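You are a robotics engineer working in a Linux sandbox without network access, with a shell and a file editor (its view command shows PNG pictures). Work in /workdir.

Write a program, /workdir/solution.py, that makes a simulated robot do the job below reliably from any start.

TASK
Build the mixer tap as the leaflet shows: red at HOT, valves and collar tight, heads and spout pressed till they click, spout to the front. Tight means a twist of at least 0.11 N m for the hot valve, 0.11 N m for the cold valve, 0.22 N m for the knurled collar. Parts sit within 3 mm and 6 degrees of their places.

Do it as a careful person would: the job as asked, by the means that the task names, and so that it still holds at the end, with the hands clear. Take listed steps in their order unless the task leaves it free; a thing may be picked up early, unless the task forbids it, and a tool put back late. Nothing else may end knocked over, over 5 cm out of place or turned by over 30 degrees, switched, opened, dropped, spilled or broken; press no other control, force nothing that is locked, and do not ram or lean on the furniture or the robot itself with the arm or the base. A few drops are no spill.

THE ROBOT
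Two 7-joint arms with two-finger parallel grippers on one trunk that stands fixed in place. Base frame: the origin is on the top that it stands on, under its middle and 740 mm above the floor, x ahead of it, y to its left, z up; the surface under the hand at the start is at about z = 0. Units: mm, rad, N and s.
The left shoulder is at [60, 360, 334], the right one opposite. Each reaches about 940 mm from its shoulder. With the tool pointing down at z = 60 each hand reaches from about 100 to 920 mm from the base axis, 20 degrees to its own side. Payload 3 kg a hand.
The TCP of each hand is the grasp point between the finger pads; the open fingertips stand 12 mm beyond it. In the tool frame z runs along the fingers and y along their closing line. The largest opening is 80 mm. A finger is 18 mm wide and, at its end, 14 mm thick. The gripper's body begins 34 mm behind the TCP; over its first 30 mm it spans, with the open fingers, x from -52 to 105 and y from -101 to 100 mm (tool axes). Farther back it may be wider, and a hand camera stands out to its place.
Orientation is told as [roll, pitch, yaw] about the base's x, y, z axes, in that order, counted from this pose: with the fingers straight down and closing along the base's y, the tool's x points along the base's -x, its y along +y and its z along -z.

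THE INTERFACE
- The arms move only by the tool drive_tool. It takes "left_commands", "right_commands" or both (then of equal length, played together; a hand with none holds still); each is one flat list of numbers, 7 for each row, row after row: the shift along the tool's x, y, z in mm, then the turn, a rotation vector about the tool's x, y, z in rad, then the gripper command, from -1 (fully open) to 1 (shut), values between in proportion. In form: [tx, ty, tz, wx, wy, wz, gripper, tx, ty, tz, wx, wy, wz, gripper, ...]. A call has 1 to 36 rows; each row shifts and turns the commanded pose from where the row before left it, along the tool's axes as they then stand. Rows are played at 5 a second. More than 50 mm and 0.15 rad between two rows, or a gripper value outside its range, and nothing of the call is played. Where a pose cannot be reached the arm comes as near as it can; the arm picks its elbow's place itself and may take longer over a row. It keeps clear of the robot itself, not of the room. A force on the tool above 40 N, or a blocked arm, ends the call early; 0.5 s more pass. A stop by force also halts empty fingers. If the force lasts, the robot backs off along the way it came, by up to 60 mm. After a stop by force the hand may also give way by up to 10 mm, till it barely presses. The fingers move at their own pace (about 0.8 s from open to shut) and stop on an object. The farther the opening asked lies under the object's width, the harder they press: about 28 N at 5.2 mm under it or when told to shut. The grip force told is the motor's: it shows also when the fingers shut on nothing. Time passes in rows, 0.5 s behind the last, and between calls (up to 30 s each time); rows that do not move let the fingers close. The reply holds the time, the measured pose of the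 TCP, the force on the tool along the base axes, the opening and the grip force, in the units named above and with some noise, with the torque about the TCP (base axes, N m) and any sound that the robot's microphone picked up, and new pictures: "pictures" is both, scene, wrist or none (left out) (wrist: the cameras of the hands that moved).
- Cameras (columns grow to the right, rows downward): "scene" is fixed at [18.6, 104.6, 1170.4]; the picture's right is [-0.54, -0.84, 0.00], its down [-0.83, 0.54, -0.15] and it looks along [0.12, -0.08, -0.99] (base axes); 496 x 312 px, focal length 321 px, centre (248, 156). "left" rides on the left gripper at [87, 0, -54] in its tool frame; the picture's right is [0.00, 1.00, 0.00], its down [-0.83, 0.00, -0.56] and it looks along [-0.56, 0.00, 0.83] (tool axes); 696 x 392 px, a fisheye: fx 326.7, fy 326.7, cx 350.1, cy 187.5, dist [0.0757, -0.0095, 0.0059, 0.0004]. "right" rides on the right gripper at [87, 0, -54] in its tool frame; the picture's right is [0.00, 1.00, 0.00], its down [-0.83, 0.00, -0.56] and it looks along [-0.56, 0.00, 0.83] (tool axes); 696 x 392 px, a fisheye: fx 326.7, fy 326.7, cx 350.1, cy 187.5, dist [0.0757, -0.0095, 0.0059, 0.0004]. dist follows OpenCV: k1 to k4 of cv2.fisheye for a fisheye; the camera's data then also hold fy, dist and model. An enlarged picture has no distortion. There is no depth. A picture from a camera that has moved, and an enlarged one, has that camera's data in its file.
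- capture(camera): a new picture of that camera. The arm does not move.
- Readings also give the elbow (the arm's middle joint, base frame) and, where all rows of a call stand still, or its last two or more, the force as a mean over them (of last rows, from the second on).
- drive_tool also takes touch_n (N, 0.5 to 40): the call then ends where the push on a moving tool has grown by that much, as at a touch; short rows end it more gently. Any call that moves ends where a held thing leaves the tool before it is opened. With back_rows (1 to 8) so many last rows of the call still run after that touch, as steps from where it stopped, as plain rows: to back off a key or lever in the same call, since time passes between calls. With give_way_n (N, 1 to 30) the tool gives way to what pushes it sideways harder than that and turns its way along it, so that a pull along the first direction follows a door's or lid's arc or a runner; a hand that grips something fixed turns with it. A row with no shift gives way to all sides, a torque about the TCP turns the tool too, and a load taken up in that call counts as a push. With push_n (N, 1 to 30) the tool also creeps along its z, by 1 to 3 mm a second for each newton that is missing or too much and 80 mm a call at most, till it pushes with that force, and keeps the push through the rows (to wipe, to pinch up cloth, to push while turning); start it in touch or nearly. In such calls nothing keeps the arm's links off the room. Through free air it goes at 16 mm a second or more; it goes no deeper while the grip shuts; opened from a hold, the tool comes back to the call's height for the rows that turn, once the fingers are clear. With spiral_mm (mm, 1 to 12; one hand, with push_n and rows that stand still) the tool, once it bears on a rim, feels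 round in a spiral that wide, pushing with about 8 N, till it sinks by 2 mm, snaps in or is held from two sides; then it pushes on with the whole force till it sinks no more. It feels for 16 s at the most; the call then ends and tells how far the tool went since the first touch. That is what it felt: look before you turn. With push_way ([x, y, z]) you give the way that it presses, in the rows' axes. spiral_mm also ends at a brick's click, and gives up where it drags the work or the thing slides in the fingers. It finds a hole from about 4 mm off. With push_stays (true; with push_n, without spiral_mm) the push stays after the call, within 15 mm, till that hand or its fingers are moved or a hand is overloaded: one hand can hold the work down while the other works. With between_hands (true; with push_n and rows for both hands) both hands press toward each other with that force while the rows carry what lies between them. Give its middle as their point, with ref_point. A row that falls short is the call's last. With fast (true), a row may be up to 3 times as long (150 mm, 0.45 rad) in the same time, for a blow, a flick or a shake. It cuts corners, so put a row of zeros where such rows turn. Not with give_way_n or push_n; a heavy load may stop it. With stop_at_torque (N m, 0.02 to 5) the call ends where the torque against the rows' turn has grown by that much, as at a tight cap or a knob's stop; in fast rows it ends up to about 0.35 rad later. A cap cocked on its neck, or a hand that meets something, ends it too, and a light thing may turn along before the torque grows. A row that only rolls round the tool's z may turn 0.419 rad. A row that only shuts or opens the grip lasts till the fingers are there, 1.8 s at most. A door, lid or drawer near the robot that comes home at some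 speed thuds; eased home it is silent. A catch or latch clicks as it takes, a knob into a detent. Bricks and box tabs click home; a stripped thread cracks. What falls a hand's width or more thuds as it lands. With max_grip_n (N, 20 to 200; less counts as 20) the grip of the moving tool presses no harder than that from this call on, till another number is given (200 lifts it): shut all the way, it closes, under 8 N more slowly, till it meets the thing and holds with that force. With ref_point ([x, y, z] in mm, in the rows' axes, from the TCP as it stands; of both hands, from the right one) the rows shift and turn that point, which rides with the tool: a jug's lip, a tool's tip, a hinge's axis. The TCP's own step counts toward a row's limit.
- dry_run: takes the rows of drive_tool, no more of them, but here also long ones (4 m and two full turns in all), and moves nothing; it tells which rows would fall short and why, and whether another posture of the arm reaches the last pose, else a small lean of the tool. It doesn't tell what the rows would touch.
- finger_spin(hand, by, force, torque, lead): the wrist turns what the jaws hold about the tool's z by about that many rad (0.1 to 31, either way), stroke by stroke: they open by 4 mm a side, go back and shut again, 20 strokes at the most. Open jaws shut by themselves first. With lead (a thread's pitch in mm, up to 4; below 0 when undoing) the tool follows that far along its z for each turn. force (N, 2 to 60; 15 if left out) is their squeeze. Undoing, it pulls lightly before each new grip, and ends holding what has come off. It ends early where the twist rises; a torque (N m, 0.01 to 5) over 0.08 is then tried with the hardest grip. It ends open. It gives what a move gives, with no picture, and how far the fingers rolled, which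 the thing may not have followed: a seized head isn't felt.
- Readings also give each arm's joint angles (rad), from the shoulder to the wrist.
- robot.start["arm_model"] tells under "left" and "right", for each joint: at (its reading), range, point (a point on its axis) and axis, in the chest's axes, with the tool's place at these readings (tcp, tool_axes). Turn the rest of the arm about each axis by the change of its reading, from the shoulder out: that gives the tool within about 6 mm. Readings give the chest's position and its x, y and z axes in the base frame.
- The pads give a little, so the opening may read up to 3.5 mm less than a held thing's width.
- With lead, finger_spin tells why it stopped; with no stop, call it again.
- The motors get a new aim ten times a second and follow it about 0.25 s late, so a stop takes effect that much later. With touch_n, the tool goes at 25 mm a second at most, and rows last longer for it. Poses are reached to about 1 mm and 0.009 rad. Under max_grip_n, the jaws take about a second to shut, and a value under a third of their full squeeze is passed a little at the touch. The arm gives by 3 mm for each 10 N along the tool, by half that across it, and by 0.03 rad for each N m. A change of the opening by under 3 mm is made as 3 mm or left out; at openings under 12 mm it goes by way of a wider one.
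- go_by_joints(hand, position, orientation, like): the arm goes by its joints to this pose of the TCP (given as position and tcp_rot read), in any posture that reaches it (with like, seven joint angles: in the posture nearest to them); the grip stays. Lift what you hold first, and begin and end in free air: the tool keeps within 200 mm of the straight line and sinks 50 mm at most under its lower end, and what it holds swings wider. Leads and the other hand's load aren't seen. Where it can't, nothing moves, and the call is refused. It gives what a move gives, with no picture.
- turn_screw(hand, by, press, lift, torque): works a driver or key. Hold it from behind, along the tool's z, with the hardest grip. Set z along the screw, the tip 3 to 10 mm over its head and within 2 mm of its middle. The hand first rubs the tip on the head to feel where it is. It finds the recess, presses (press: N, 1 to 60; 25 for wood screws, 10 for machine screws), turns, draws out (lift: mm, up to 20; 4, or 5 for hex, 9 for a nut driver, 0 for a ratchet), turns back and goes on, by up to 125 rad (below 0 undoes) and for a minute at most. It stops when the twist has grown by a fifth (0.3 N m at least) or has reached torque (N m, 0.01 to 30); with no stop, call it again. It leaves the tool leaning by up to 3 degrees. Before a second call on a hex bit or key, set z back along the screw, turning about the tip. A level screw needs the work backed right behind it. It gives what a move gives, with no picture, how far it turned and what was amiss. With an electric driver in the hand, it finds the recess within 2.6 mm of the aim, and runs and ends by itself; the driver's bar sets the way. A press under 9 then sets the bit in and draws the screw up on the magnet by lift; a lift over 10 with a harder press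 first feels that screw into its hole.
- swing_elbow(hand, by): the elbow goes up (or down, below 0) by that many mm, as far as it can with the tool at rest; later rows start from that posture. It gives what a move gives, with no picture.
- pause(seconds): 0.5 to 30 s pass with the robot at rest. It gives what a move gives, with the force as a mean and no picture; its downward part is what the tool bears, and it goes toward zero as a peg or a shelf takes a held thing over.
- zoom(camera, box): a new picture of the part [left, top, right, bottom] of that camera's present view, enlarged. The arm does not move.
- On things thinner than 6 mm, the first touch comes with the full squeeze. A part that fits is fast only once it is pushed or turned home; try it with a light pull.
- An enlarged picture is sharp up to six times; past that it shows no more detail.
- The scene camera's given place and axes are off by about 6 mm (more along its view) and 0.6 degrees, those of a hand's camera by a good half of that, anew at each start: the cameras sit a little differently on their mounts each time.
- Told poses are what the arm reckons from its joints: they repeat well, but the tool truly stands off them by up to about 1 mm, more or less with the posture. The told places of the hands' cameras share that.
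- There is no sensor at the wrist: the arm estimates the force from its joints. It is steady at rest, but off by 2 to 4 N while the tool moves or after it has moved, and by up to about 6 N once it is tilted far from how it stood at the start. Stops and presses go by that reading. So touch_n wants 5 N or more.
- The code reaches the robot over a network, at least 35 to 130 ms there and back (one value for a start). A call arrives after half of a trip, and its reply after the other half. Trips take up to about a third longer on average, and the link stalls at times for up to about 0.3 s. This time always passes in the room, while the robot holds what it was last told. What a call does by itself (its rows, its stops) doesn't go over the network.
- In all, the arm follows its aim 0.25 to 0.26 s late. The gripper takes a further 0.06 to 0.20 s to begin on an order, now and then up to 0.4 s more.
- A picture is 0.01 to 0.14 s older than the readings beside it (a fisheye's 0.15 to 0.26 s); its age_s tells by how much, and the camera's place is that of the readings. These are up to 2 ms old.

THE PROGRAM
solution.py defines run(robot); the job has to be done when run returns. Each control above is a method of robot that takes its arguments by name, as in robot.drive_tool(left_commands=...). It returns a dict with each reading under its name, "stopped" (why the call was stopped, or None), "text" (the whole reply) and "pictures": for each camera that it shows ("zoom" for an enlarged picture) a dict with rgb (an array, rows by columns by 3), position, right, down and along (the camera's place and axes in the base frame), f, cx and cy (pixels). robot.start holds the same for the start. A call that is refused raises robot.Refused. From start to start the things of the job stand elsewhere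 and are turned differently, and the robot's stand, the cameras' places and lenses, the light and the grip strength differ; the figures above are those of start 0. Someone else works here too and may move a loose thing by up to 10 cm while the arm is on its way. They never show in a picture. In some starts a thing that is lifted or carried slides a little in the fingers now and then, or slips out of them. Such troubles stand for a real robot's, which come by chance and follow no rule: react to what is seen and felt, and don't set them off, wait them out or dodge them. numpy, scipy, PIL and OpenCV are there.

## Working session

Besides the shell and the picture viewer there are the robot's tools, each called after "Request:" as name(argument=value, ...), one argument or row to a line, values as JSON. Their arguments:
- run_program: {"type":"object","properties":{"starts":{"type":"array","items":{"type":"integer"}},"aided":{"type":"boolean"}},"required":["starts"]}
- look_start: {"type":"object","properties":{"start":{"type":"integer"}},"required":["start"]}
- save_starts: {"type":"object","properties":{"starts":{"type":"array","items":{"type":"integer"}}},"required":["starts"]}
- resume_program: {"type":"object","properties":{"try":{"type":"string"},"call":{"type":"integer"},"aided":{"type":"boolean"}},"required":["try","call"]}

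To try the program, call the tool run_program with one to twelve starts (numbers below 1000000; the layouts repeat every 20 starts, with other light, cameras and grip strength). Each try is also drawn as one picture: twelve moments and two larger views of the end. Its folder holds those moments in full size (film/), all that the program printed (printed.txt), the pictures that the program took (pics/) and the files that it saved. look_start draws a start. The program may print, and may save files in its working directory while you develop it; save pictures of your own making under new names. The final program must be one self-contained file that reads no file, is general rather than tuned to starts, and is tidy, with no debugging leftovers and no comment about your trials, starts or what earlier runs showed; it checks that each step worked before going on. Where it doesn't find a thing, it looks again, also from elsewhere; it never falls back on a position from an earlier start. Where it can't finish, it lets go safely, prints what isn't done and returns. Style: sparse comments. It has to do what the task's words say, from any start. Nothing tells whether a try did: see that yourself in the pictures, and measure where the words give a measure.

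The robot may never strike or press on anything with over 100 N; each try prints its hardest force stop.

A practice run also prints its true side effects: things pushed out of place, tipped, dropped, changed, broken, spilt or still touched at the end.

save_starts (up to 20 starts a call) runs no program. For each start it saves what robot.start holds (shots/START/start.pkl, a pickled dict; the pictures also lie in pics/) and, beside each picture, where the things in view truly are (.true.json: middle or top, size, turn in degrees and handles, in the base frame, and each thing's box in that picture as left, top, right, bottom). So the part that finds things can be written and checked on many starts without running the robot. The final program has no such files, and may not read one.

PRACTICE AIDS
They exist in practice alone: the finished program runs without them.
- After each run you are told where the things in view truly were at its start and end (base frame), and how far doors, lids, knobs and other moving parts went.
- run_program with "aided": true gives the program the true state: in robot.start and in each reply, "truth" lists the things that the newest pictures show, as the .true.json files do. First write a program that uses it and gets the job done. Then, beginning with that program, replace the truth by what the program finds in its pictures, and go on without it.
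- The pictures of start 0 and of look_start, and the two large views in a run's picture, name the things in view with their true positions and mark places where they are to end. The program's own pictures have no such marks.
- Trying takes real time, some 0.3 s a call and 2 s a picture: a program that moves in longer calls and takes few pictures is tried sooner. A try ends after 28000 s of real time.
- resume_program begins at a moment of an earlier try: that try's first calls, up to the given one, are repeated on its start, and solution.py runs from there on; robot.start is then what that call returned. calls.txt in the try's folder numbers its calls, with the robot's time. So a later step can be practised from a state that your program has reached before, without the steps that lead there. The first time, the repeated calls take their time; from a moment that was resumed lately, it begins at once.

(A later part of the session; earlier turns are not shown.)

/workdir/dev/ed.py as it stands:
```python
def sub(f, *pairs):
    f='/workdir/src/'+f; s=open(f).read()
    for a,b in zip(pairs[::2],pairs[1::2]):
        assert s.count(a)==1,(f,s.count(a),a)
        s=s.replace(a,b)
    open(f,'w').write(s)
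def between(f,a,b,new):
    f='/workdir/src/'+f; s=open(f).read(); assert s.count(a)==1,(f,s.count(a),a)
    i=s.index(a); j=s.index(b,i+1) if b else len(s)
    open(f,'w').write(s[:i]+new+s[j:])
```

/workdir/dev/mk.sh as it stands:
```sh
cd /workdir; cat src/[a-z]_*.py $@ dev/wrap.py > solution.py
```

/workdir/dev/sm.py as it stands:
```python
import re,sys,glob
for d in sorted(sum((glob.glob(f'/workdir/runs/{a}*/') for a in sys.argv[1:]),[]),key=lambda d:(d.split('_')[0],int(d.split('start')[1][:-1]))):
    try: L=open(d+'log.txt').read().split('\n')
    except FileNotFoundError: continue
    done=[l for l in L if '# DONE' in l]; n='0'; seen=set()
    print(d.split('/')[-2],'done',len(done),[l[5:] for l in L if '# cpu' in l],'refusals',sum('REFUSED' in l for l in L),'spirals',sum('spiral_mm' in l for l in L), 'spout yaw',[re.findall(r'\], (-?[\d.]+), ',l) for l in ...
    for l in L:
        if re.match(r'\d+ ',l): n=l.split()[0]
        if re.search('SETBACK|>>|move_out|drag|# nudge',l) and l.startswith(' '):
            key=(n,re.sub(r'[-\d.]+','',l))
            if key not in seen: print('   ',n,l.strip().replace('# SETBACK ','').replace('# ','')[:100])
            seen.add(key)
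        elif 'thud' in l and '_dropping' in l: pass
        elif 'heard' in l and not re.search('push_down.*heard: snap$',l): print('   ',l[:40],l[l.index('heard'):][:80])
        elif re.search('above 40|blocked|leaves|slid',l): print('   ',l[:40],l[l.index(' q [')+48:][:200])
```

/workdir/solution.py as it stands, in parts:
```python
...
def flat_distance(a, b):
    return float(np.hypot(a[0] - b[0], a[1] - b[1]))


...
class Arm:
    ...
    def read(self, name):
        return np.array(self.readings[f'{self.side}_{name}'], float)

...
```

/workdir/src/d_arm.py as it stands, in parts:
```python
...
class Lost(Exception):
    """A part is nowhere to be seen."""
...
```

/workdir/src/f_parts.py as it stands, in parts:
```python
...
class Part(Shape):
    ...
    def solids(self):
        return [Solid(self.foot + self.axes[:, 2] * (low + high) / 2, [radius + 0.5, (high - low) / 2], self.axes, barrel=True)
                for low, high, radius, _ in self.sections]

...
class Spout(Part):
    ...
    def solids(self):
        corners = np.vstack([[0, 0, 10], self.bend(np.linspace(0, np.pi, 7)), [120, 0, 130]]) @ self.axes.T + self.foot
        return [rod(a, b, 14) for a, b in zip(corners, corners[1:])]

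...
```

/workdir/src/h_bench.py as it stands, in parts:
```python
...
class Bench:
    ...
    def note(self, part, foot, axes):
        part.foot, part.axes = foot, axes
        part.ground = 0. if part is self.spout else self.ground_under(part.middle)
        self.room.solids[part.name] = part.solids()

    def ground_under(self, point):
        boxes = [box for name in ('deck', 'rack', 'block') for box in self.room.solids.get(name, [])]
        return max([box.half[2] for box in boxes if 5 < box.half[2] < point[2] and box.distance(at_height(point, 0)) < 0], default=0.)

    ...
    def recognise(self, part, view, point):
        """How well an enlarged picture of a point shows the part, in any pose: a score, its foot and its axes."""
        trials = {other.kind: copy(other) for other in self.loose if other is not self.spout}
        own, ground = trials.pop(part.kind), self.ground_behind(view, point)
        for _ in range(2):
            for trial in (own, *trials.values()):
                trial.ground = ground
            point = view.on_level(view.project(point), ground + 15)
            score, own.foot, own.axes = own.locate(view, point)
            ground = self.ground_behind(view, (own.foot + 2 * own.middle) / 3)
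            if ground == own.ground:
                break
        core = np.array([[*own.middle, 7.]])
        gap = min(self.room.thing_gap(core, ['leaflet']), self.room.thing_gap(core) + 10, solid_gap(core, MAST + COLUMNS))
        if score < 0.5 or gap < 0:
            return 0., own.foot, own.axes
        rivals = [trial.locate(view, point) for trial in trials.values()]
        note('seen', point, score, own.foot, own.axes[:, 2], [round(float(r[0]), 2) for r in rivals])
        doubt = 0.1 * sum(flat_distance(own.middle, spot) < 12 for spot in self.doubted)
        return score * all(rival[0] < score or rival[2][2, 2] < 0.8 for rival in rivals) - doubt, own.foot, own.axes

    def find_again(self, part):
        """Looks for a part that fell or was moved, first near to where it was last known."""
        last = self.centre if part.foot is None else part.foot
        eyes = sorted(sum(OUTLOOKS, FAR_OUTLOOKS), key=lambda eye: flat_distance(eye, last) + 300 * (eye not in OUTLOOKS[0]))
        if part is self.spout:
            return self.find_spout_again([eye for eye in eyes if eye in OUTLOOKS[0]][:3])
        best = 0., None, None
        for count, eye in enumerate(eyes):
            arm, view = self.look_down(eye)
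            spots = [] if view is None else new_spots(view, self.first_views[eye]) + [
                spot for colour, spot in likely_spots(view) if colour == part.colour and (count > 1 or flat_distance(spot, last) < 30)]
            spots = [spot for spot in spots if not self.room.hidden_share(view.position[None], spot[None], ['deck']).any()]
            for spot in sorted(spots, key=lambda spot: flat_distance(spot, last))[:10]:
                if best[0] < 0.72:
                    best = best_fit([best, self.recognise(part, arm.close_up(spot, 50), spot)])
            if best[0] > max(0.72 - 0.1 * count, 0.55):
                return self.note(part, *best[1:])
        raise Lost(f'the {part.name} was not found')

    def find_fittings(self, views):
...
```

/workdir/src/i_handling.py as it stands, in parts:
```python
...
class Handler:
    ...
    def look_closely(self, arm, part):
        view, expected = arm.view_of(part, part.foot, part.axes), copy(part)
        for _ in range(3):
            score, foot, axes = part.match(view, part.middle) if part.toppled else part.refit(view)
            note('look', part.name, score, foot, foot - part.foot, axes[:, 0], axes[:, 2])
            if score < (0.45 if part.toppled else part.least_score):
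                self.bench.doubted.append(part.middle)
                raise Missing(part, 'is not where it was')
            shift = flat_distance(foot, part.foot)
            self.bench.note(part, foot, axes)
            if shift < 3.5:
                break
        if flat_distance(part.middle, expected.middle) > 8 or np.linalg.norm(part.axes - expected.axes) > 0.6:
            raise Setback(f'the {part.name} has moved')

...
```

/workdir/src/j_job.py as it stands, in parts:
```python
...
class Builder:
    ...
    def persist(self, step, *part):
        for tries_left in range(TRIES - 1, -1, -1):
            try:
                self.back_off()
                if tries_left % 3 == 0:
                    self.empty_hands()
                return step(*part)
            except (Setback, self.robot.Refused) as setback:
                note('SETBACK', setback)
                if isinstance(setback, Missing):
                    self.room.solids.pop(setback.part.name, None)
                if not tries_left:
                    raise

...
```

```bash
cd /workdir && sed -n 1,235p src/f_parts.py
```

```text
# ---------------------------------------------------------------- the parts

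DECK_TOP, PLATE_TOP, RACK_TOP, BLOCK_TOP = 58., 81., 18., 35.
HOVER = 65.
FINGERTIP = 12.
PLAIN, COLOURED, BRASS = (0, 0), (1, 0), (0, 1)
BODY, FACE, CAP = (0, 1), (0, 2), (1, 1)
DARK, FAINT, LIGHT = 1, 0, -1
ROUND = np.arange(48) * np.pi / 24
NEAR = np.linspace(-1.3, 1.3, 20)
FAR = NEAR + np.pi
LEANS = 0.7, 1.07, 2.07, 2.44
SPOUT_PLAY = np.array([5, 5, 5, 0.05, 0.05, 0.05])
HUNG_PLAY = np.array([22, 0.5, 22, 0.2, 0.03, 0.1])


def best_fit(fits):
    return max(fits, key=lambda fit: fit[0])


def upright(z=0.):
    return lambda x: (at_height(x, z), np.eye(3))


def grips_at(spot, yaw, tilt, opening, penalty=0., lean=0., aside=0., ground=0.):
    """Holds with the fingertips just clear of the ground; a positive tilt raises the camera's side."""
    yaw, tilt, opening, penalty, lean, aside = np.broadcast_arrays(np.atleast_1d(yaw), tilt, opening, penalty, lean, aside)
    R = turn(2, yaw) @ TOOL_DOWN @ turn(0, lean) @ turn(1, tilt)
    p = spot + aside[:, None] * R[..., 0]
    lowest = ground + 2 + 9 * abs(R[:, 2, 0]) + (opening / 2 + 14) * abs(R[:, 2, 1]) + 12 * abs(R[:, 2, 2])
    return Grips(p + R[..., 2] * (np.maximum(lowest - p[:, 2], 0) / R[:, 2, 2])[:, None], R, opening, penalty)


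def between(dice, low, high):
    """Turns rows of numbers from 0 to 1 into one array of values for each range."""
    return (low + dice[:, :len(low)] * np.subtract(high, low)).T


def round_marks(eye, rings, sides=()):
    """Edge points, tangents and kinds of a turned thing, as seen from a point in its own axes.

    A ring is (height, radius, kind, arc); its kind tells how the inside looks. A side is (low, high, radius).
    """
    z, radius, kind, angle = np.hstack([np.broadcast_arrays(*ring) for ring in rings] + [
        np.broadcast_arrays(np.linspace(low, high, 10), r, LIGHT, way * np.arccos(min(r / np.hypot(*eye[:2]), 1)))
        for low, high, r in sides for way in (1, -1)])
    angle = angle + np.arctan2(eye[1], eye[0])
    tangents = heading(angle + np.where(kind == LIGHT, -1, 1) * np.pi / 2)
    tangents[len(z) - 20 * len(sides):] = UP
    return radius[:, None] * heading(angle) + np.outer(z, UP), tangents, kind


class Shape:
    """Something round that is known by its edges."""
    least_contrast, least_score = 0.15, 0.33
    rings = sides = ()

    def __init__(self, *rings):
        self.rings = rings

    def marks(self, eye):
        return round_marks(eye, self.rings, self.sides)

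    def image(self, view):
        return view.shades()

    def trace(self, view, pose, guess, spread, search, sure=(DARK,)):
        """Fits the edges of the thing at pose(x) to a picture; gives a score (0 to 1), its foot and its axes.

        Edges of the kinds in `sure` have to show the right way round; the others count either way.
        """
        foot, axes = pose(guess)
        marks = self.marks((view.position - foot) @ axes)
        used = marks[2] != FAINT if LIGHT in sure else view.shows(view.project(foot + marks[0] @ axes.T))
        if np.count_nonzero(marks[2][used] != FAINT) < 15:
            return 0., foot, axes
        points, tangents, kinds = (m[used] for m in marks)
        image, either_way, px = self.image(view), ~np.isin(kinds, sure), view.scale(foot + axes @ points.mean(0))

        def outline(x):
            foot, axes = pose(x)
            return view.edge(foot + points @ axes.T, tangents @ axes.T)

        x, share = find_outline(image, outline, guess, np.array(spread, float), px, search, either_way)
        uv, normals = outline(x)
        contrast = np.median(rise(image, uv, max(0.8 * px, 1.5) * normals, either_way)[kinds != FAINT])
        return share * np.clip(contrast / (self.least_contrast if sure else Shape.least_contrast), 0, 1) ** 3, *pose(x)

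    def ranked(self, view, feet, axes):
        """The order of many poses near the first one, by how well the outline lies along the picture's edges."""
        points, tangents, _ = self.marks((view.position - feet[0]) @ axes[0])
        px, first = view.scale(feet[0] + axes[0] @ points.mean(0)), view.project(feet[0] + points @ axes[0].T)
        edges = blur(edge_directions(blur(self.image(view), 0.1 * px), 0.012), 1.1 * px)
        weights = 1 / (np.linalg.norm(first[:, None] - first, axis=-1) < 4 * px).sum(1)
        misfits = []
        for batch in np.array_split(np.arange(len(feet)), 20):
            turns = axes[batch].swapaxes(1, 2)
            uv, normals = view.edge(feet[batch, None] + points @ turns, tangents @ turns)
            misfits.extend(-(sample(edges, uv) @ [1, -1j] * (normals @ [1, 1j]) ** 2 * view.shows(uv)).real @ weights)
        return np.argsort(misfits)


class Seat(Shape):
    """A brass seat on the tap's plate, seen from straight above."""

    def __init__(self, top, radius):
        super().__init__((top, radius, LIGHT, ROUND))
        self.top = top

    def image(self, view):
        return np.minimum(view.tint('brass'), 0.6)


class Part(Shape):
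    """A part of the tap. Its foot meets the tap at the height `entry`, is let go at `rest` and ends at `home`."""
    sections = pieces = ()
    width = grip_height = entry = rest = home = twist = target = on_side = None
    clicks = False
    lift, leeway = 18, 7
    play, guesses = np.array([2, 0.5, 2, 0.15, 0.01, 0.01]), 5000

    def __init__(self, name, seat, colour=None):
        self.name, self.seat, self.colour = name, seat, colour
        self.foot, self.axes, self.ground = None, np.eye(3), 0.
        self.height = self.sections[-1][1]

    kind = property(lambda self: (type(self), self.colour))
    middle = property(lambda self: self.foot + self.axes[:, 2] * self.height / 2)
    bearing = property(lambda self: np.arctan2(self.axes[1, 2], self.axes[0, 2]))
    stands = property(lambda self: self.axes[2, 2] > 0.8)
    lies = property(lambda self: abs(self.axes[2, 2]) <= 0.8)
    toppled = property(lambda self: self.on_side is not None and not self.stands)

    def solids(self):
        return [Solid(self.foot + self.axes[:, 2] * (low + high) / 2, [radius + 0.5, (high - low) / 2], self.axes, barrel=True)
                for low, high, radius, _ in self.sections]

    def balls(self):
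        return np.array([[0, 0, (low + high) / 2, np.hypot(radius, (high - low) / 2)] for low, high, radius, _ in self.sections])

    def depth(self, rise):
        """How far its lowest point lies under its middle, for a rise of its axis."""
        return max(radius * np.sqrt(abs(1 - rise ** 2)) - (z - self.height / 2) * rise for *ends, radius, _ in self.sections for z in ends)

    def foot_at(self, spot, axes):
        """Where its foot is when it touches down with its middle over a spot."""
        return spot + self.depth(np.mean(axes[..., 2, 2])) * UP - axes[..., 2] * self.height / 2

    def rest_axes(self, axes):
        """The way of resting on the bench that is nearest to these axes."""
        if abs(axes[2, 2]) > 0.8:
            return turn(1, 0 if axes[2, 2] > 0 else np.pi)
        return turn(2, np.arctan2(axes[1, 2], axes[0, 2])) @ turn(1, np.pi / 2)

    def settled(self, foot, axes):
        rest = self.rest_axes(axes)
        return self.foot_at(at_height(foot + axes[:, 2] * self.height / 2, 0), rest), rest

    def grip_spot(self):
        if self.toppled:
            return self.foot + self.axes[:, 2] * self.height * (0.7 if self.lies else 0.3)
        return self.foot + self.grip_height * UP

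    def grips(self):
        """Groups of grips that hold the part alike, the best first. Those of a toppled part allow a quarter turn."""
        if self.toppled:
            return [grips_at(self.grip_spot(), self.bearing + swing if self.lies else ROUND, tilt, self.width + 18, ground=self.ground)
                    for swing, tilt in ((0, 0.85), (np.pi, -0.5))]
        return [grips_at(self.grip_spot(), ROUND, tilt, self.width + 14, 2 * abs(tilt), ground=self.ground) for tilt in (0, 0.3, -0.3, 0.6)]

    def approach(self, R):
        """Where the open hand comes from."""
        return HOVER * unit(UP - R[..., 2])

    def side_holds(self):
        """Penalty, place along it, turn of the hand and opening of each way to take it when it lies."""
        return [(0, self.height / 2, 0, self.width + 12), (0.3, self.height / 2, np.pi / 2, self.height + 12)]

    def awkward_grips(self, dice):
        """All sorts of holds, good enough to move the part to a better spot."""
        if not self.lies:
            yaw, tilt, lean, rise = between(dice, [0, -0.7, -0.15, 0], [2 * np.pi, 0.9, 0.15, self.leeway])
            spots = self.grip_spot() + np.outer(rise - self.width / 2 * abs(lean), UP)
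            return grips_at(spots, yaw, tilt, self.width + 9 + 20 * abs(lean), abs(tilt) + 5 * abs(lean) + rise / 8, lean, ground=self.ground)
        holds, highest = np.array(self.side_holds()), self.middle[2] - self.ground - 7
        choice, tilt, skew, aside, rise = between(dice, [0, -0.6, -1, -8, 0], [len(holds) - 0.01, 0.8, 1, 8, highest])
        penalty, along, across, opening = holds[choice.astype(int)].T
        skew = np.where(across == 0, 0.4, 0.1) * skew
        yaw = self.bearing + across + skew + np.pi * (choice % 1 > 0.5)
        return grips_at(self.foot + np.outer(along, self.axes[:, 2]), yaw, tilt, opening + 15 * abs(skew),
                        penalty + abs(tilt) + 3 * abs(skew) + abs(aside) / 10 + rise / 8, aside=aside, ground=self.ground + rise)

    def rests(self, view, pixel):
        """The ways it may rest at a spot of a picture: (pose, guesses, spread) for each."""
        return [(upright(self.ground), [view.on_level(pixel, self.ground + self.height - 2)[:2]], [3, 3])]

    def identify(self, view, pixel):
        return best_fit(self.fit(view, *rest) for rest in self.rests(view, pixel))

    def fit(self, view, pose, guesses, spread):
        return self.trace(view, pose, guesses[0], spread, 7, sure=(DARK, LIGHT))

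    def match(self, view, point):
        """Compares its outline near a point, standing on either end, lying or leaning any way round, with the picture's edges."""
        px, search = 2.5, 24
        patch = Patch(view, point, 36 + search, px)
        coloured = np.clip(4 * patch.cut(view.tint(self.colour or 'blue')) - 0.9, 0, 1)
        seen = np.dstack([edge_directions(patch.cut(view.shades()), 0.012), coloured])
        fits = []
        for tilt, bearing in [(0, 0), (np.pi, 0), *product([self.on_side], ROUND), *product(LEANS, ROUND[::2])]:
            axes = turn(2, bearing) @ turn(1, tilt)
            z = self.ground + self.depth(axes[2, 2])
            middle = view.on_level(view.project(point), z)
            drawing = Patch(view, middle, 36, px).drawn(middle - axes[:, 2] * self.height / 2, axes, self.pieces)
            edges, area = edge_directions(drawing, 1.), np.count_nonzero(drawing[..., 1])
            colours = (2 * drawing[..., 0] - (drawing[..., 1] > 0)) / area
            pattern = np.dstack([edges / np.linalg.norm(edges, axis=2).sum(), 0.5 * colours])
            _, score, _, shift = cv2.minMaxLoc(cv2.matchTemplate(seen, np.float32(pattern), cv2.TM_CCORR))
            middle = view.on_level(view.project(point) + (np.array(shift) - search * px) / patch.zoom, z)
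            score -= 0.5 * drawing[..., 0].sum() / area + 0.04 * (tilt in LEANS)
            fits.append((score, middle - axes[:, 2] * self.height / 2, axes))
        return best_fit(fits)

    def locate(self, view, point):
        """Like identify, for a part that may have toppled."""
        if self.on_side is None:
            return self.identify(view, view.project(point))
        score, foot, axes = self.match(view, point)
        if axes[2, 2] > 0.8:
            return self.identify(view, view.project(foot + (self.height - 2) * UP))
        return score, foot, axes

    def shifted(self, x):
```

```bash
cd /workdir/dev && python - <<'E'
from ed import *
sub('h_bench.py', """                return self.note(part, *best[1:])
        raise Lost(f'the {part.name} was not found')
""", """                break
        if best[0] < 0.25:
            raise Lost(f'the {part.name} was not found')
        self.note(part, *best[1:])
""", "doubt = 0.1 * sum(", "doubt = 0.15 * sum(")
sub('i_handling.py', """                self.bench.doubted.append(part.middle)
""", "")
sub('j_job.py', """                    self.room.solids.pop(setback.part.name, None)
""", """                    self.bench.forget(setback.part)
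""")
sub('h_bench.py', """    def ground_under(self, point):""", """    def forget(self, part):
        if self.room.solids.pop(part.name, None) and part.toppled:
            self.doubted.append(part.middle)

    def ground_under(self, point):""")
E
cd .. && cat src/d_arm.py
```

```text
# ---------------------------------------------------------------- moving

class Setback(Exception):
    """A step did not work; it may be tried again."""


class Missing(Setback):
    """A part has to be looked for again."""

    def __init__(self, part, reason):
        super().__init__(f'the {part.name} {reason}')
        self.part = part


class Lost(Exception):
    """A part is nowhere to be seen."""


def required(result, complaint):
    if result is None:
        raise Setback(complaint)
    return result


class Arm:
    """One arm with its gripper and camera. Both arms share the newest readings."""

    def __init__(self, robot, side, readings):
        self.robot, self.side, self.readings = robot, side, readings
        self.lens = robot.start['pictures'][side]
        self.mount, self.mount_axes = MOUNT, MOUNT_AXES
        self.asked_opening = self.opening
        self.load, self.way_out, self.clicked = None, None, False

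    def read(self, name):
        return np.array(self.readings[f'{self.side}_{name}'], float)

    p = property(lambda self: self.read('position'))
    R = property(lambda self: Rotation.from_euler('xyz', self.read('tcp_rot')).as_matrix() @ TOOL_DOWN)
    q = property(lambda self: self.read('joint angles'))
    opening = property(lambda self: float(self.read('grip_width')))

    def tool(self):
        balls = hand_balls(max(self.opening, self.asked_opening))
        return balls if self.load is None else np.vstack([balls, self.load.balls()])

    def call(self, control, **arguments):
        reply = getattr(self.robot, control)(**arguments)
        self.readings.update(reply)
        self.clicked |= any(line.startswith('heard') and ('snap' in line or 'click' in line) for line in reply['text'].split('\n'))
        if self.load is not None and self.opening < max(self.load.width - 5, 3):
            self.check_load()
        return reply

    def check_load(self):
        """The fingers have closed further: the part is gone, or hangs by a thinner section."""
        load, self.load = self.load, None
        self.rest(1.)
        if self.opening < 3:
            load.part.foot = self.p + self.R @ load.foot
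            raise Missing(load.part, 'slipped out of the fingers')
        self.load, load.width = load, self.opening

    def commands(self, rows):
        grip = np.clip(1 - self.asked_opening / 40, -1, 1)
        return {self.side + '_commands': [float(v) for row in rows for v in (*row, grip)]}

    def drive(self, rows, **options):
        return self.call('drive_tool', **self.commands(rows), **options)

    def rows_to(self, p, R, step):
        twist = Rotation.from_matrix(self.R.T @ R).as_rotvec()
        shift = p - self.p
        n = int(np.clip(np.ceil(max(np.linalg.norm(shift) / step, np.linalg.norm(twist) / 0.12)), 1, 34))
        return [[*(shift / n @ self.R @ rotation(twist * i / n)), *(twist / n)] for i in range(n)]

    def line(self, p, R, step=20., rest=0, **options):
        return self.drive(self.rows_to(p, R, step) + [[0] * 6] * rest, **options)

    def reach(self, p, R, step=20., **options):
        """A straight move that has to arrive."""
        reply = self.line(p, R, step, **options)
        if reply['stopped']:
            self.rest(1.)
        if reply['stopped'] or np.linalg.norm(self.p - p) > 5:
            raise Setback(f'the {self.side} hand was held up')

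    def withdraw(self):
        if self.way_out is not None:
            self.line(self.way_out, self.R, step=8)
            self.way_out = None

    def settle(self, p, R):
        for _ in range(4):
            if np.linalg.norm((self.p - p) * [1, 1, 0.3]) < 0.5 and Rotation.from_matrix(self.R.T @ R).magnitude() < 0.01:
                break
            self.drive(0.55 * np.array(self.rows_to(p, R, 20.)))

    def in_reach(self, p, R, step):
        return 'fall short' not in self.robot.dry_run(**self.commands(self.rows_to(p, R, step)))['text']

    def jump(self, q):
        _, _, p, R = forward(self.side, q)
        try:
            reply = self.call('go_by_joints', hand=self.side, position=p.tolist(), like=q.tolist(),
                              orientation=Rotation.from_matrix(R @ TOOL_DOWN).as_euler('xyz').tolist())
        except self.robot.Refused:
            if abs(q - self.q).max() > 0.45 or not self.in_reach(p, R, step=10):
                raise
            reply = self.line(p, R, step=10, touch_n=15)
        if reply['stopped']:
            self.rest(1.)
            raise Setback(f'the {self.side} arm was stopped on its way')

    def roll(self, angle, **options):
        n = int(abs(angle) / 0.11) + 1
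        return self.drive([[0, 0, 0, 0, 0, angle / n]] * n, **options)

    def roll_to(self, R):
        self.roll(Rotation.from_matrix(self.R.T @ R).as_rotvec()[2])

    def rest(self, seconds=0.5):
        return self.call('pause', seconds=seconds)

    def set_opening(self, width):
        self.asked_opening = width
        return self.drive([[0] * 6] * 2)

    def camera(self, picture):
        return View(picture, self.p + self.R @ self.mount, self.R @ self.mount_axes)

    def picture(self):
        self.rest()
        return self.camera(self.robot.capture(camera=self.side)['pictures'][self.side])

    def enlarged(self, box):
        return self.robot.zoom(camera=self.side, box=[int(v) for v in box])['pictures']['zoom']

    def close_up(self, point, half):
        """An enlarged picture of at least `half` mm around a point."""
        self.rest()
        whole = self.camera(self.lens)
        px = int(np.clip(half * whole.scale(point), 58, whole.size[1] // 2))
        middle = np.clip(whole.project(point), px, whole.size - px).astype(int)
        return self.camera(self.enlarged([*(middle - px), *(middle + px)]))

    def view_of(self, part, foot, axes):
        if part.height > 100:
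            return self.picture()
        return self.close_up(foot + axes[:, 2] * part.height / 2, 40)

    def push_down(self, force, **options):
        return self.drive([[0] * 6] * 10, push_n=force, push_way=(-UP @ self.R).tolist(), **options)

    def calibrate(self):
        self.set_opening(80)
        lens = View(self.lens, MOUNT, MOUNT_AXES)
        columns = lens.project([[5, -50, -4], [5, 50, -4]])[:, 0].astype(int)
        pictures = [self.enlarged([u - 66, lens.size[1] - 132, u + 66, lens.size[1]]) for u in columns]
        mount, axes, share = fit_mount(pictures, self.opening)
        if share > 0.7:
            self.mount, self.mount_axes = mount, axes
        return share > 0.7
```

```bash
cd /workdir/dev && python - <<'E'
from ed import *
sub('h_bench.py', "if self.room.solids.pop(part.name, None) and part.toppled:", "if self.room.solids.pop(part.name, None):",
 "doubt = 0.15 * sum(flat_distance(own.middle, spot) < 12 for spot in self.doubted)", "doubt = 0.15 * np.sqrt(sum(flat_distance(own.middle, spot) < 12 for spot in self.doubted))")
E
cd .. && sh dev/mk.sh && python -c "import ast;ast.parse(open('solution.py').read())"
```

```text
(no output)
```

Request:
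run_program(
  starts=[60,62,63,64,65,66,67,69,70,71,72,73],
  aided=true,
)

```text
start 60: the program ran to its end; ended at 1387 s after 872 calls; force stops 0; side effects: none; picture: runs/049_start60/film.png
truly, at the start (base frame, mm): valve shroud middle [186.0, 77.0, 22.0], turned -69.0 degrees; spout bush middle [125.0, 192.0, 13.0], turned 69.0 degrees; hot valve middle [384.0, 489.0, 11.0], turned -19.0 degrees; hot tap head middle [366.0, -278.0, 16.0], turned 123.0 degrees; cold valve middle [315.0, 363.0, 33.0], turned -90.0 degrees; cold tap head middle [250.0, -230.0, 16.0], turned 176.0 degrees; knurled collar middle [193.0, 5.0, 10.0], turned -77.0 degrees; swan neck spout middle [317.0, -150.0, 115.0], turned -90.0 degrees; leaflet middle [578.0, 73.0, 133.0], turned -93.0 degrees
truly, at the end (base frame, mm): valve shroud middle [274.0, 190.0, 104.0], turned 138.0 degrees; valve shroud middle [275.0, 11.0, 104.0], turned 158.0 degrees; spout bush middle [275.0, 100.0, 103.0], turned 50.0 degrees; hot tap head middle [275.0, 190.0, 143.0], turned -73.0 degrees; cold tap head middle [275.0, 10.0, 143.0], turned 146.0 degrees; knurled collar middle [392.0, -329.0, 10.0], turned -38.0 degrees; swan neck spout middle [317.0, -150.0, 115.0], turned -90.0 degrees
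Stopped: the collar has moved. Not fitted: collar, spout.

start 62: the program ran to its end; ended at 1396 s after 899 calls; force stops 0; side effects: none; picture: runs/049_start62/film.png
truly, at the start (base frame, mm): valve shroud middle [112.0, 108.0, 22.0], turned 117.0 degrees; valve shroud middle [384.0, 203.0, 22.0], turned -145.0 degrees; spout bush middle [148.0, 224.0, 13.0], turned -162.0 degrees; hot valve middle [442.0, 341.0, 11.0], turned 73.0 degrees; hot tap head middle [400.0, -371.0, 16.0], turned -119.0 degrees; cold valve middle [315.0, 263.0, 33.0], turned -90.0 degrees; cold tap head middle [289.0, -351.0, 16.0], turned -76.0 degrees; knurled collar middle [131.0, -226.0, 10.0], turned -77.0 degrees; swan neck spout middle [317.0, -250.0, 115.0], turned -90.0 degrees; leaflet middle [594.0, 8.0, 133.0], turned -71.0 degrees
truly, at the end (base frame, mm): valve shroud middle [275.0, -90.0, 104.0], turned 87.0 degrees; valve shroud middle [275.0, 89.0, 104.0], turned 128.0 degrees; spout bush middle [275.0, 0.0, 102.0], turned -120.0 degrees; hot valve middle [275.0, 90.0, 113.0], turned -76.0 degrees; hot tap head middle [275.0, 90.0, 143.0], turned 51.0 degrees; cold valve middle [275.0, -90.0, 113.0], turned 135.0 degrees; cold tap head middle [275.0, -90.0, 143.0], turned 29.0 degrees; knurled collar middle [275.0, 0.0, 109.0], turned 127.0 degrees; swan neck spout middle [216.0, 0.0, 195.0], turned -90.0 degrees

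start 63: the program ran to its end; ended at 1208 s after 760 calls; force stops 0; side effects: none; picture: runs/049_start63/film.png
truly, at the start (base frame, mm): valve shroud middle [416.0, 249.0, 22.0], turned -103.0 degrees; valve shroud middle [420.0, 374.0, 22.0], turned 26.0 degrees; spout bush middle [124.0, 577.0, 13.0], turned -53.0 degrees; hot valve middle [315.0, 518.0, 33.0], turned -90.0 degrees; hot tap head middle [311.0, -173.0, 16.0], turned -98.0 degrees; cold valve middle [329.0, 398.0, 12.0], turned 39.0 degrees; cold tap head middle [195.0, -134.0, 16.0], turned 166.0 degrees; knurled collar middle [108.0, -18.0, 10.0], turned -129.0 degrees; swan neck spout middle [317.0, -50.0, 115.0], turned -90.0 degrees; leaflet middle [578.0, 194.0, 133.0], turned -94.0 degrees
truly, at the end (base frame, mm): valve shroud middle [275.0, 109.0, 104.0], turned -118.0 degrees; valve shroud middle [274.0, 291.0, 104.0], turned 107.0 degrees; spout bush middle [275.0, 200.0, 102.0], turned -177.0 degrees; hot valve middle [275.0, 290.0, 113.0], turned -105.0 degrees; hot tap head middle [275.0, 290.0, 143.0], turned -112.0 degrees; cold valve middle [275.0, 110.0, 113.0], turned -103.0 degrees; cold tap head middle [275.0, 110.0, 143.0], turned 166.0 degrees; knurled collar middle [275.0, 200.0, 109.0], turned -120.0 degrees; swan neck spout middle [216.0, 200.0, 195.0], turned -90.0 degrees

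start 64: the program ran to its end; ended at 1144 s after 684 calls; force stops 0; side effects: none; picture: runs/049_start64/film.png
truly, at the start (base frame, mm): valve shroud middle [95.0, 95.0, 22.0], turned 105.0 degrees; valve shroud middle [366.0, 206.0, 22.0], turned -32.0 degrees; spout bush middle [92.0, 179.0, 13.0], turned -63.0 degrees; hot valve middle [333.0, 481.0, 11.0], turned 149.0 degrees; hot tap head middle [296.0, -206.0, 16.0], turned -81.0 degrees; cold valve middle [315.0, 363.0, 33.0], turned -90.0 degrees; cold tap head middle [121.0, -114.0, 16.0], turned 153.0 degrees; knurled collar middle [137.0, -42.0, 10.0], turned -76.0 degrees; swan neck spout middle [317.0, -150.0, 115.0], turned -90.0 degrees; leaflet middle [608.0, 133.0, 133.0], turned -91.0 degrees; thread tape reel middle [740.0, -410.0, 8.0], turned -90.0 degrees
truly, at the end (base frame, mm): valve shroud middle [276.0, 190.0, 104.0], turned 87.0 degrees; valve shroud middle [275.0, 10.0, 104.0], turned -51.0 degrees; spout bush middle [275.0, 101.0, 102.0], turned -69.0 degrees; hot valve middle [275.0, 190.0, 113.0], turned -73.0 degrees; hot tap head middle [275.0, 190.0, 143.0], turned -96.0 degrees; cold valve middle [275.0, 10.0, 113.0], turned -108.0 degrees; cold tap head middle [275.0, 10.0, 143.0], turned 138.0 degrees; knurled collar middle [275.0, 100.0, 109.0], turned -153.0 degrees; swan neck spout middle [216.0, 100.0, 195.0], turned -90.0 degrees

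start 65: the program ran to its end; ended at 1234 s after 749 calls; force stops 0; side effects: none; picture: runs/049_start65/film.png
truly, at the start (base frame, mm): valve shroud middle [68.0, 150.0, 22.0], turned -161.0 degrees; valve shroud middle [412.0, 377.0, 22.0], turned -7.0 degrees; spout bush middle [490.0, 432.0, 13.0], turned -74.0 degrees; hot valve middle [254.0, 569.0, 11.0], turned -175.0 degrees; hot tap head middle [381.0, -260.0, 16.0], turned -114.0 degrees; cold valve middle [315.0, 363.0, 33.0], turned -90.0 degrees; cold tap head middle [268.0, -224.0, 16.0], turned -55.0 degrees; knurled collar middle [125.0, -97.0, 10.0], turned -106.0 degrees; swan neck spout middle [317.0, -150.0, 115.0], turned -90.0 degrees; leaflet middle [544.0, 96.0, 133.0], turned -85.0 degrees
truly, at the end (base frame, mm): valve shroud middle [275.0, 11.0, 104.0], turned -176.0 degrees; valve shroud middle [275.0, 191.0, 104.0], turned 22.0 degrees; spout bush middle [275.0, 100.0, 102.0], turned -107.0 degrees; hot valve middle [275.0, 190.0, 113.0], turned -105.0 degrees; hot tap head middle [275.0, 190.0, 143.0], turned -39.0 degrees; cold valve middle [275.0, 10.0, 113.0], turned -113.0 degrees; cold tap head middle [275.0, 10.0, 143.0], turned -145.0 degrees; knurled collar middle [275.0, 100.0, 109.0], turned 25.0 degrees; swan neck spout middle [216.0, 99.0, 195.0], turned -90.0 degrees

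start 66: the program ran to its end; ended at 1228 s after 761 calls; force stops 0; side effects: none; picture: runs/049_start66/film.png
truly, at the start (base frame, mm): valve shroud middle [375.0, 291.0, 22.0], turned -36.0 degrees; valve shroud middle [210.0, 319.0, 22.0], turned 98.0 degrees; spout bush middle [211.0, 563.0, 13.0], turned 146.0 degrees; hot valve middle [315.0, 418.0, 33.0], turned -90.0 degrees; hot tap head middle [326.0, -248.0, 16.0], turned -87.0 degrees; cold valve middle [315.0, 363.0, 33.0], turned -90.0 degrees; cold tap head middle [206.0, -273.0, 16.0], turned -114.0 degrees; knurled collar middle [105.0, -38.0, 10.0], turned -125.0 degrees; swan neck spout middle [317.0, -150.0, 115.0], turned -90.0 degrees; leaflet middle [566.0, 40.0, 133.0], turned -76.0 degrees
truly, at the end (base frame, mm): valve shroud middle [276.0, 191.0, 104.0], turned -173.0 degrees; valve shroud middle [276.0, 11.0, 104.0], turned 5.0 degrees; spout bush middle [275.0, 100.0, 103.0], turned -81.0 degrees; hot valve middle [275.0, 190.0, 113.0], turned -105.0 degrees; hot tap head middle [275.0, 190.0, 143.0], turned -162.0 degrees; cold valve middle [275.0, 10.0, 113.0], turned -112.0 degrees; cold tap head middle [275.0, 10.0, 143.0], turned -98.0 degrees; knurled collar middle [275.0, 100.0, 109.0], turned 169.0 degrees; swan neck spout middle [216.0, 100.0, 195.0], turned -90.0 degrees

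start 67: the program ran to its end; ended at 1457 s after 903 calls; force stops 0; side effects: none; picture: runs/049_start67/film.png
truly, at the start (base frame, mm): valve shroud middle [371.0, 166.0, 22.0], turned 5.0 degrees; valve shroud middle [149.0, 253.0, 22.0], turned -2.0 degrees; spout bush middle [110.0, 122.0, 13.0], turned -8.0 degrees; hot valve middle [315.0, 418.0, 33.0], turned -90.0 degrees; hot tap head middle [431.0, -225.0, 16.0], turned -89.0 degrees; cold valve middle [315.0, 363.0, 33.0], turned -90.0 degrees; cold tap head middle [134.0, -128.0, 16.0], turned -127.0 degrees; knurled collar middle [161.0, 11.0, 10.0], turned -90.0 degrees; swan neck spout middle [317.0, -150.0, 115.0], turned -90.0 degrees; leaflet middle [543.0, 196.0, 133.0], turned -86.0 degrees
truly, at the end (base frame, mm): valve shroud middle [275.0, 189.0, 104.0], turned -124.0 degrees; valve shroud middle [275.0, 10.0, 104.0], turned 53.0 degrees; hot tap head middle [275.0, 190.0, 143.0], turned -103.0 degrees; cold tap head middle [275.0, 10.0, 143.0], turned -143.0 degrees; knurled collar middle [275.0, 100.0, 109.0], turned 19.0 degrees; swan neck spout middle [216.0, 100.0, 195.0], turned -90.0 degrees

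start 69: the program ran to its end; ended at 1503 s after 944 calls; force stops 0; side effects: none; picture: runs/049_start69/film.png
truly, at the start (base frame, mm): valve shroud middle [420.0, 509.0, 22.0], turned 150.0 degrees; valve shroud middle [188.0, 248.0, 22.0], turned 68.0 degrees; spout bush middle [230.0, 472.0, 13.0], turned -71.0 degrees; hot valve middle [432.0, 603.0, 11.0], turned 81.0 degrees; hot tap head middle [454.0, -111.0, 16.0], turned 149.0 degrees; cold valve middle [315.0, 463.0, 33.0], turned -90.0 degrees; cold tap head middle [182.0, -153.0, 16.0], turned -88.0 degrees; knurled collar middle [114.0, 73.0, 10.0], turned -117.0 degrees; swan neck spout middle [317.0, -50.0, 115.0], turned -90.0 degrees; leaflet middle [559.0, 233.0, 133.0], turned -91.0 degrees
truly, at the end (base frame, mm): valve shroud middle [596.0, 471.0, 20.0], turned 110.0 degrees; valve shroud middle [275.0, 291.0, 104.0], turned -39.0 degrees; spout bush middle [230.0, 472.0, 13.0], turned -71.0 degrees; hot valve middle [275.0, 290.0, 113.0], turned 148.0 degrees; hot tap head middle [456.0, -117.0, 16.0], turned 147.0 degrees; cold valve middle [275.0, 110.0, 113.0], turned -157.0 degrees; cold tap head middle [182.0, -153.0, 16.0], turned -88.0 degrees; knurled collar middle [114.0, 73.0, 10.0], turned -117.0 degrees; swan neck spout middle [317.0, -50.0, 115.0], turned -90.0 degrees
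Stopped: the cold shroud is not where it was. Not fitted: cold shroud, hot head, cold head, bush, collar, spout.

start 70: the program ran to its end; ended at 1282 s after 800 calls; force stops 0; side effects: none; picture: runs/049_start70/film.png
truly, at the start (base frame, mm): valve shroud middle [220.0, 111.0, 22.0], turned 141.0 degrees; valve shroud middle [135.0, 174.0, 22.0], turned 104.0 degrees; spout bush middle [190.0, 245.0, 13.0], turned 91.0 degrees; hot valve middle [315.0, 218.0, 33.0], turned -90.0 degrees; hot tap head middle [395.0, -475.0, 16.0], turned -170.0 degrees; cold valve middle [300.0, 100.0, 11.0], turned 53.0 degrees; cold tap head middle [279.0, -442.0, 16.0], turned -69.0 degrees; knurled collar middle [85.0, -204.0, 10.0], turned -58.0 degrees; swan neck spout middle [317.0, -350.0, 115.0], turned -90.0 degrees; leaflet middle [565.0, -156.0, 133.0], turned -76.0 degrees
truly, at the end (base frame, mm): valve shroud middle [275.0, -10.0, 104.0], turned 126.0 degrees; valve shroud middle [275.0, -190.0, 104.0], turned -121.0 degrees; spout bush middle [275.0, -100.0, 103.0], turned 168.0 degrees; hot valve middle [275.0, -10.0, 113.0], turned -114.0 degrees; hot tap head middle [275.0, -10.0, 143.0], turned 160.0 degrees; cold valve middle [275.0, -190.0, 113.0], turned -46.0 degrees; cold tap head middle [275.0, -190.0, 143.0], turned 37.0 degrees; knurled collar middle [275.0, -100.0, 109.0], turned 21.0 degrees; swan neck spout middle [216.0, -100.0, 195.0], turned -90.0 degrees

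start 71: the program ran to its end; ended at 1595 s after 980 calls; force stops 0; side effects: none; picture: runs/049_start71/film.png
truly, at the start (base frame, mm): valve shroud middle [392.0, 424.0, 22.0], turned -35.0 degrees; valve shroud middle [188.0, 137.0, 22.0], turned 74.0 degrees; spout bush middle [375.0, 196.0, 13.0], turned -87.0 degrees; hot valve middle [311.0, 382.0, 11.0], turned -110.0 degrees; hot tap head middle [310.0, -334.0, 16.0], turned -98.0 degrees; cold valve middle [315.0, 263.0, 33.0], turned -90.0 degrees; cold tap head middle [222.0, -330.0, 16.0], turned -120.0 degrees; knurled collar middle [174.0, -141.0, 10.0], turned -93.0 degrees; swan neck spout middle [317.0, -250.0, 115.0], turned -90.0 degrees; leaflet middle [589.0, 77.0, 133.0], turned -105.0 degrees
truly, at the end (base frame, mm): valve shroud middle [275.0, -91.0, 104.0], turned -179.0 degrees; valve shroud middle [275.0, 90.0, 104.0], turned 119.0 degrees; spout bush middle [275.0, -1.0, 102.0], turned -134.0 degrees; hot valve middle [275.0, 90.0, 113.0], turned 29.0 degrees; hot tap head middle [275.0, 90.0, 143.0], turned -113.0 degrees; cold valve middle [275.0, -90.0, 113.0], turned 110.0 degrees; cold tap head middle [275.0, -90.0, 143.0], turned 76.0 degrees; knurled collar middle [275.0, 0.0, 109.0], turned -55.0 degrees; swan neck spout middle [216.0, 0.0, 195.0], turned -90.0 degrees

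start 72: the program ran to its end; ended at 1232 s after 748 calls; force stops 0; side effects: none; picture: runs/049_start72/film.png
truly, at the start (base frame, mm): valve shroud middle [430.0, 220.0, 22.0], turned -117.0 degrees; valve shroud middle [364.0, 133.0, 22.0], turned 157.0 degrees; spout bush middle [104.0, 209.0, 13.0], turned -149.0 degrees; hot valve middle [315.0, 418.0, 33.0], turned -90.0 degrees; hot tap head middle [324.0, -260.0, 16.0], turned -81.0 degrees; cold valve middle [315.0, 363.0, 33.0], turned -90.0 degrees; cold tap head middle [188.0, -241.0, 16.0], turned -117.0 degrees; knurled collar middle [101.0, -9.0, 10.0], turned -122.0 degrees; swan neck spout middle [317.0, -150.0, 115.0], turned -90.0 degrees; leaflet middle [614.0, 35.0, 133.0], turned -102.0 degrees
truly, at the end (base frame, mm): valve shroud middle [275.0, 10.0, 104.0], turned -132.0 degrees; valve shroud middle [275.0, 191.0, 104.0], turned 142.0 degrees; spout bush middle [275.0, 100.0, 102.0], turned 132.0 degrees; hot valve middle [275.0, 190.0, 113.0], turned -105.0 degrees; hot tap head middle [275.0, 190.0, 143.0], turned -141.0 degrees; cold valve middle [275.0, 10.0, 113.0], turned -114.0 degrees; cold tap head middle [275.0, 10.0, 143.0], turned 108.0 degrees; knurled collar middle [275.0, 100.0, 109.0], turned 3.0 degrees; swan neck spout middle [216.0, 99.0, 195.0], turned -89.0 degrees

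start 73: the program ran to its end; ended at 1112 s after 696 calls; force stops 0; side effects: none; picture: runs/049_start73/film.png
truly, at the start (base frame, mm): valve shroud middle [245.0, 552.0, 22.0], turned -76.0 degrees; valve shroud middle [87.0, 543.0, 22.0], turned 107.0 degrees; spout bush middle [363.0, 349.0, 13.0], turned 179.0 degrees; hot valve middle [315.0, 518.0, 33.0], turned -90.0 degrees; hot tap head middle [299.0, -127.0, 16.0], turned -62.0 degrees; cold valve middle [307.0, 397.0, 11.0], turned 156.0 degrees; cold tap head middle [143.0, -13.0, 16.0], turned 12.0 degrees; knurled collar middle [172.0, 59.0, 10.0], turned -106.0 degrees; swan neck spout middle [317.0, -50.0, 115.0], turned -90.0 degrees; leaflet middle [573.0, 358.0, 133.0], turned -93.0 degrees
truly, at the end (base frame, mm): valve shroud middle [275.0, 290.0, 104.0], turned -136.0 degrees; valve shroud middle [275.0, 110.0, 104.0], turned -13.0 degrees; spout bush middle [275.0, 201.0, 102.0], turned 142.0 degrees; hot valve middle [275.0, 290.0, 113.0], turned -101.0 degrees; hot tap head middle [275.0, 290.0, 143.0], turned -2.0 degrees; cold valve middle [275.0, 110.0, 113.0], turned -104.0 degrees; cold tap head middle [275.0, 110.0, 143.0], turned -78.0 degrees; knurled collar middle [275.0, 200.0, 109.0], turned -138.0 degrees; swan neck spout middle [216.0, 200.0, 195.0], turned -90.0 degrees
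```

```bash
cd /workdir; python dev/sm.py 049 | cut -c1-420
```

```text
049_start60 done 7 ['cpu 536.43'] refusals 1 spirals 2 spout yaw []
    625 move_out collar -2.71
    668 the collar is not where it was
    712 move_out collar -3.27
    718 the collar is not where it was
    773 move_out collar -1.79
    782 the collar has moved
    782 move_out collar -1.72
    788 the collar has moved
    788 the collar is out of reach
    823 move_out collar -2.71
    831 the collar has moved
    831 move_out collar -2.46
    837 the collar has moved
    837 move_out collar -5.23
    844 the collar has moved
    844 move_out collar -0.44
    849 the collar has moved
    849 move_out collar -0.92
    854 the collar has moved
    854 move_out collar -0.45
    864 the collar has moved
    864 move_out collar -1.32
    869 the collar has moved
    869 >> Stopped: the collar has moved. Not fitted: collar, spout.
049_start62 done 9 ['cpu 139.13'] refusals 0 spirals 1 spout yaw [['-90.0']]
    274 move_out hot valve -0.17
    287 the hot valve slipped out of the fingers
    297 move_out hot valve -0.19
    311 the hot valve slipped out of the fingers
    482 the hot shroud slipped out of the fingers
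    511 move_out hot shroud -0.14
    603 the hot head slipped out of the fingers
049_start63 done 9 ['cpu 70.45'] refusals 0 spirals 1 spout yaw [['-90.0']]
    243 move_out cold valve -2.47
049_start64 done 9 ['cpu 74.48'] refusals 0 spirals 1 spout yaw [['-90.0']]
049_start65 done 9 ['cpu 163.25'] refusals 1 spirals 1 spout yaw [['-90.0']]
    458 no free way for the right arm
    481 no free way for the right arm
049_start66 done 9 ['cpu 100.74'] refusals 1 spirals 1 spout yaw [['-90.0']]
    370 the hot shroud is not where it was
049_start67 done 9 ['cpu 107.14'] refusals 0 spirals 0 spout yaw [['-90.0']]
    359 the hot shroud slipped out of the fingers
    371 move_out hot shroud -0.83
    396 move_out hot shroud -0.48
    403 the hot shroud has moved
    403 move_out hot shroud -0.08
    432 move_out hot shroud -0.76
    493 move_out cold shroud -2.28
    832 the spout slipped out of the fingers
049_start69 done 3 ['cpu 358.41'] refusals 0 spirals 1 spout yaw []
    262 the hot valve slipped out of the fingers
    410 move_out hot shroud -3.08
    459 jump<travel<take_up go_by r  705.1 [ heard: thud, thud stopped (right hand): the held thing left the tool; the comman
    459 the hot shroud slipped out of the fingers
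    480 move_out hot shroud -5.52
    502 move_out hot shroud -0.08
    519 the hot shroud slipped out of the fingers
    584 the cold shroud slipped out of the fingers
    614 move_out cold shroud -4.64
    619 the cold shroud is not where it was
    648 move_out cold shroud -5.66
    653 the cold shroud is not where it was
    680 move_out cold shroud -6.58
    685 the cold shroud is not where it was
    712 move_out cold shroud -7.65
    717 the cold shroud is not where it was
    744 move_out cold shroud -8.8
    749 the cold shroud is not where it was
    776 move_out cold shroud -9.57
    781 the cold shroud is not where it was
    808 move_out cold shroud -10.65
    813 the cold shroud is not where it was
    840 move_out cold shroud -11.65
    845 the cold shroud is not where it was
    872 move_out cold shroud -12.65
    877 the cold shroud is not where it was
    904 move_out cold shroud -13.73
    909 the cold shroud is not where it was
    936 move_out cold shroud -14.66
    941 the cold shroud is not where it was
    941 >> Stopped: the cold shroud is not where it was. Not fitted: cold shroud, hot head, cold head, bush,
049_start70 done 9 ['cpu 64.54'] refusals 0 spirals 1 spout yaw [['-90.0']]
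    282 move_out cold valve -1.4
049_start71 done 9 ['cpu 140.44'] refusals 0 spirals 1 spout yaw [['-90.0']]
    165 the right hand was held up
    169 the cold valve has moved
    174 the cold valve has moved
    183 the cold valve was not between the fingers
    328 move_out hot valve -1.26
    549 the cold shroud slipped out of the fingers
    563 move_out cold shroud -0.05
    591 move_out cold shroud -0.15
    684 the cold head is not where it was
    692 move_out cold head -1.76
049_start72 done 9 ['cpu 103.25'] refusals 1 spirals 2 spout yaw [['-89.0']]
    527 move_out collar -2.02
049_start73 done 9 ['cpu 62.9'] refusals 3 spirals 1 spout yaw [['-90.0']]
```

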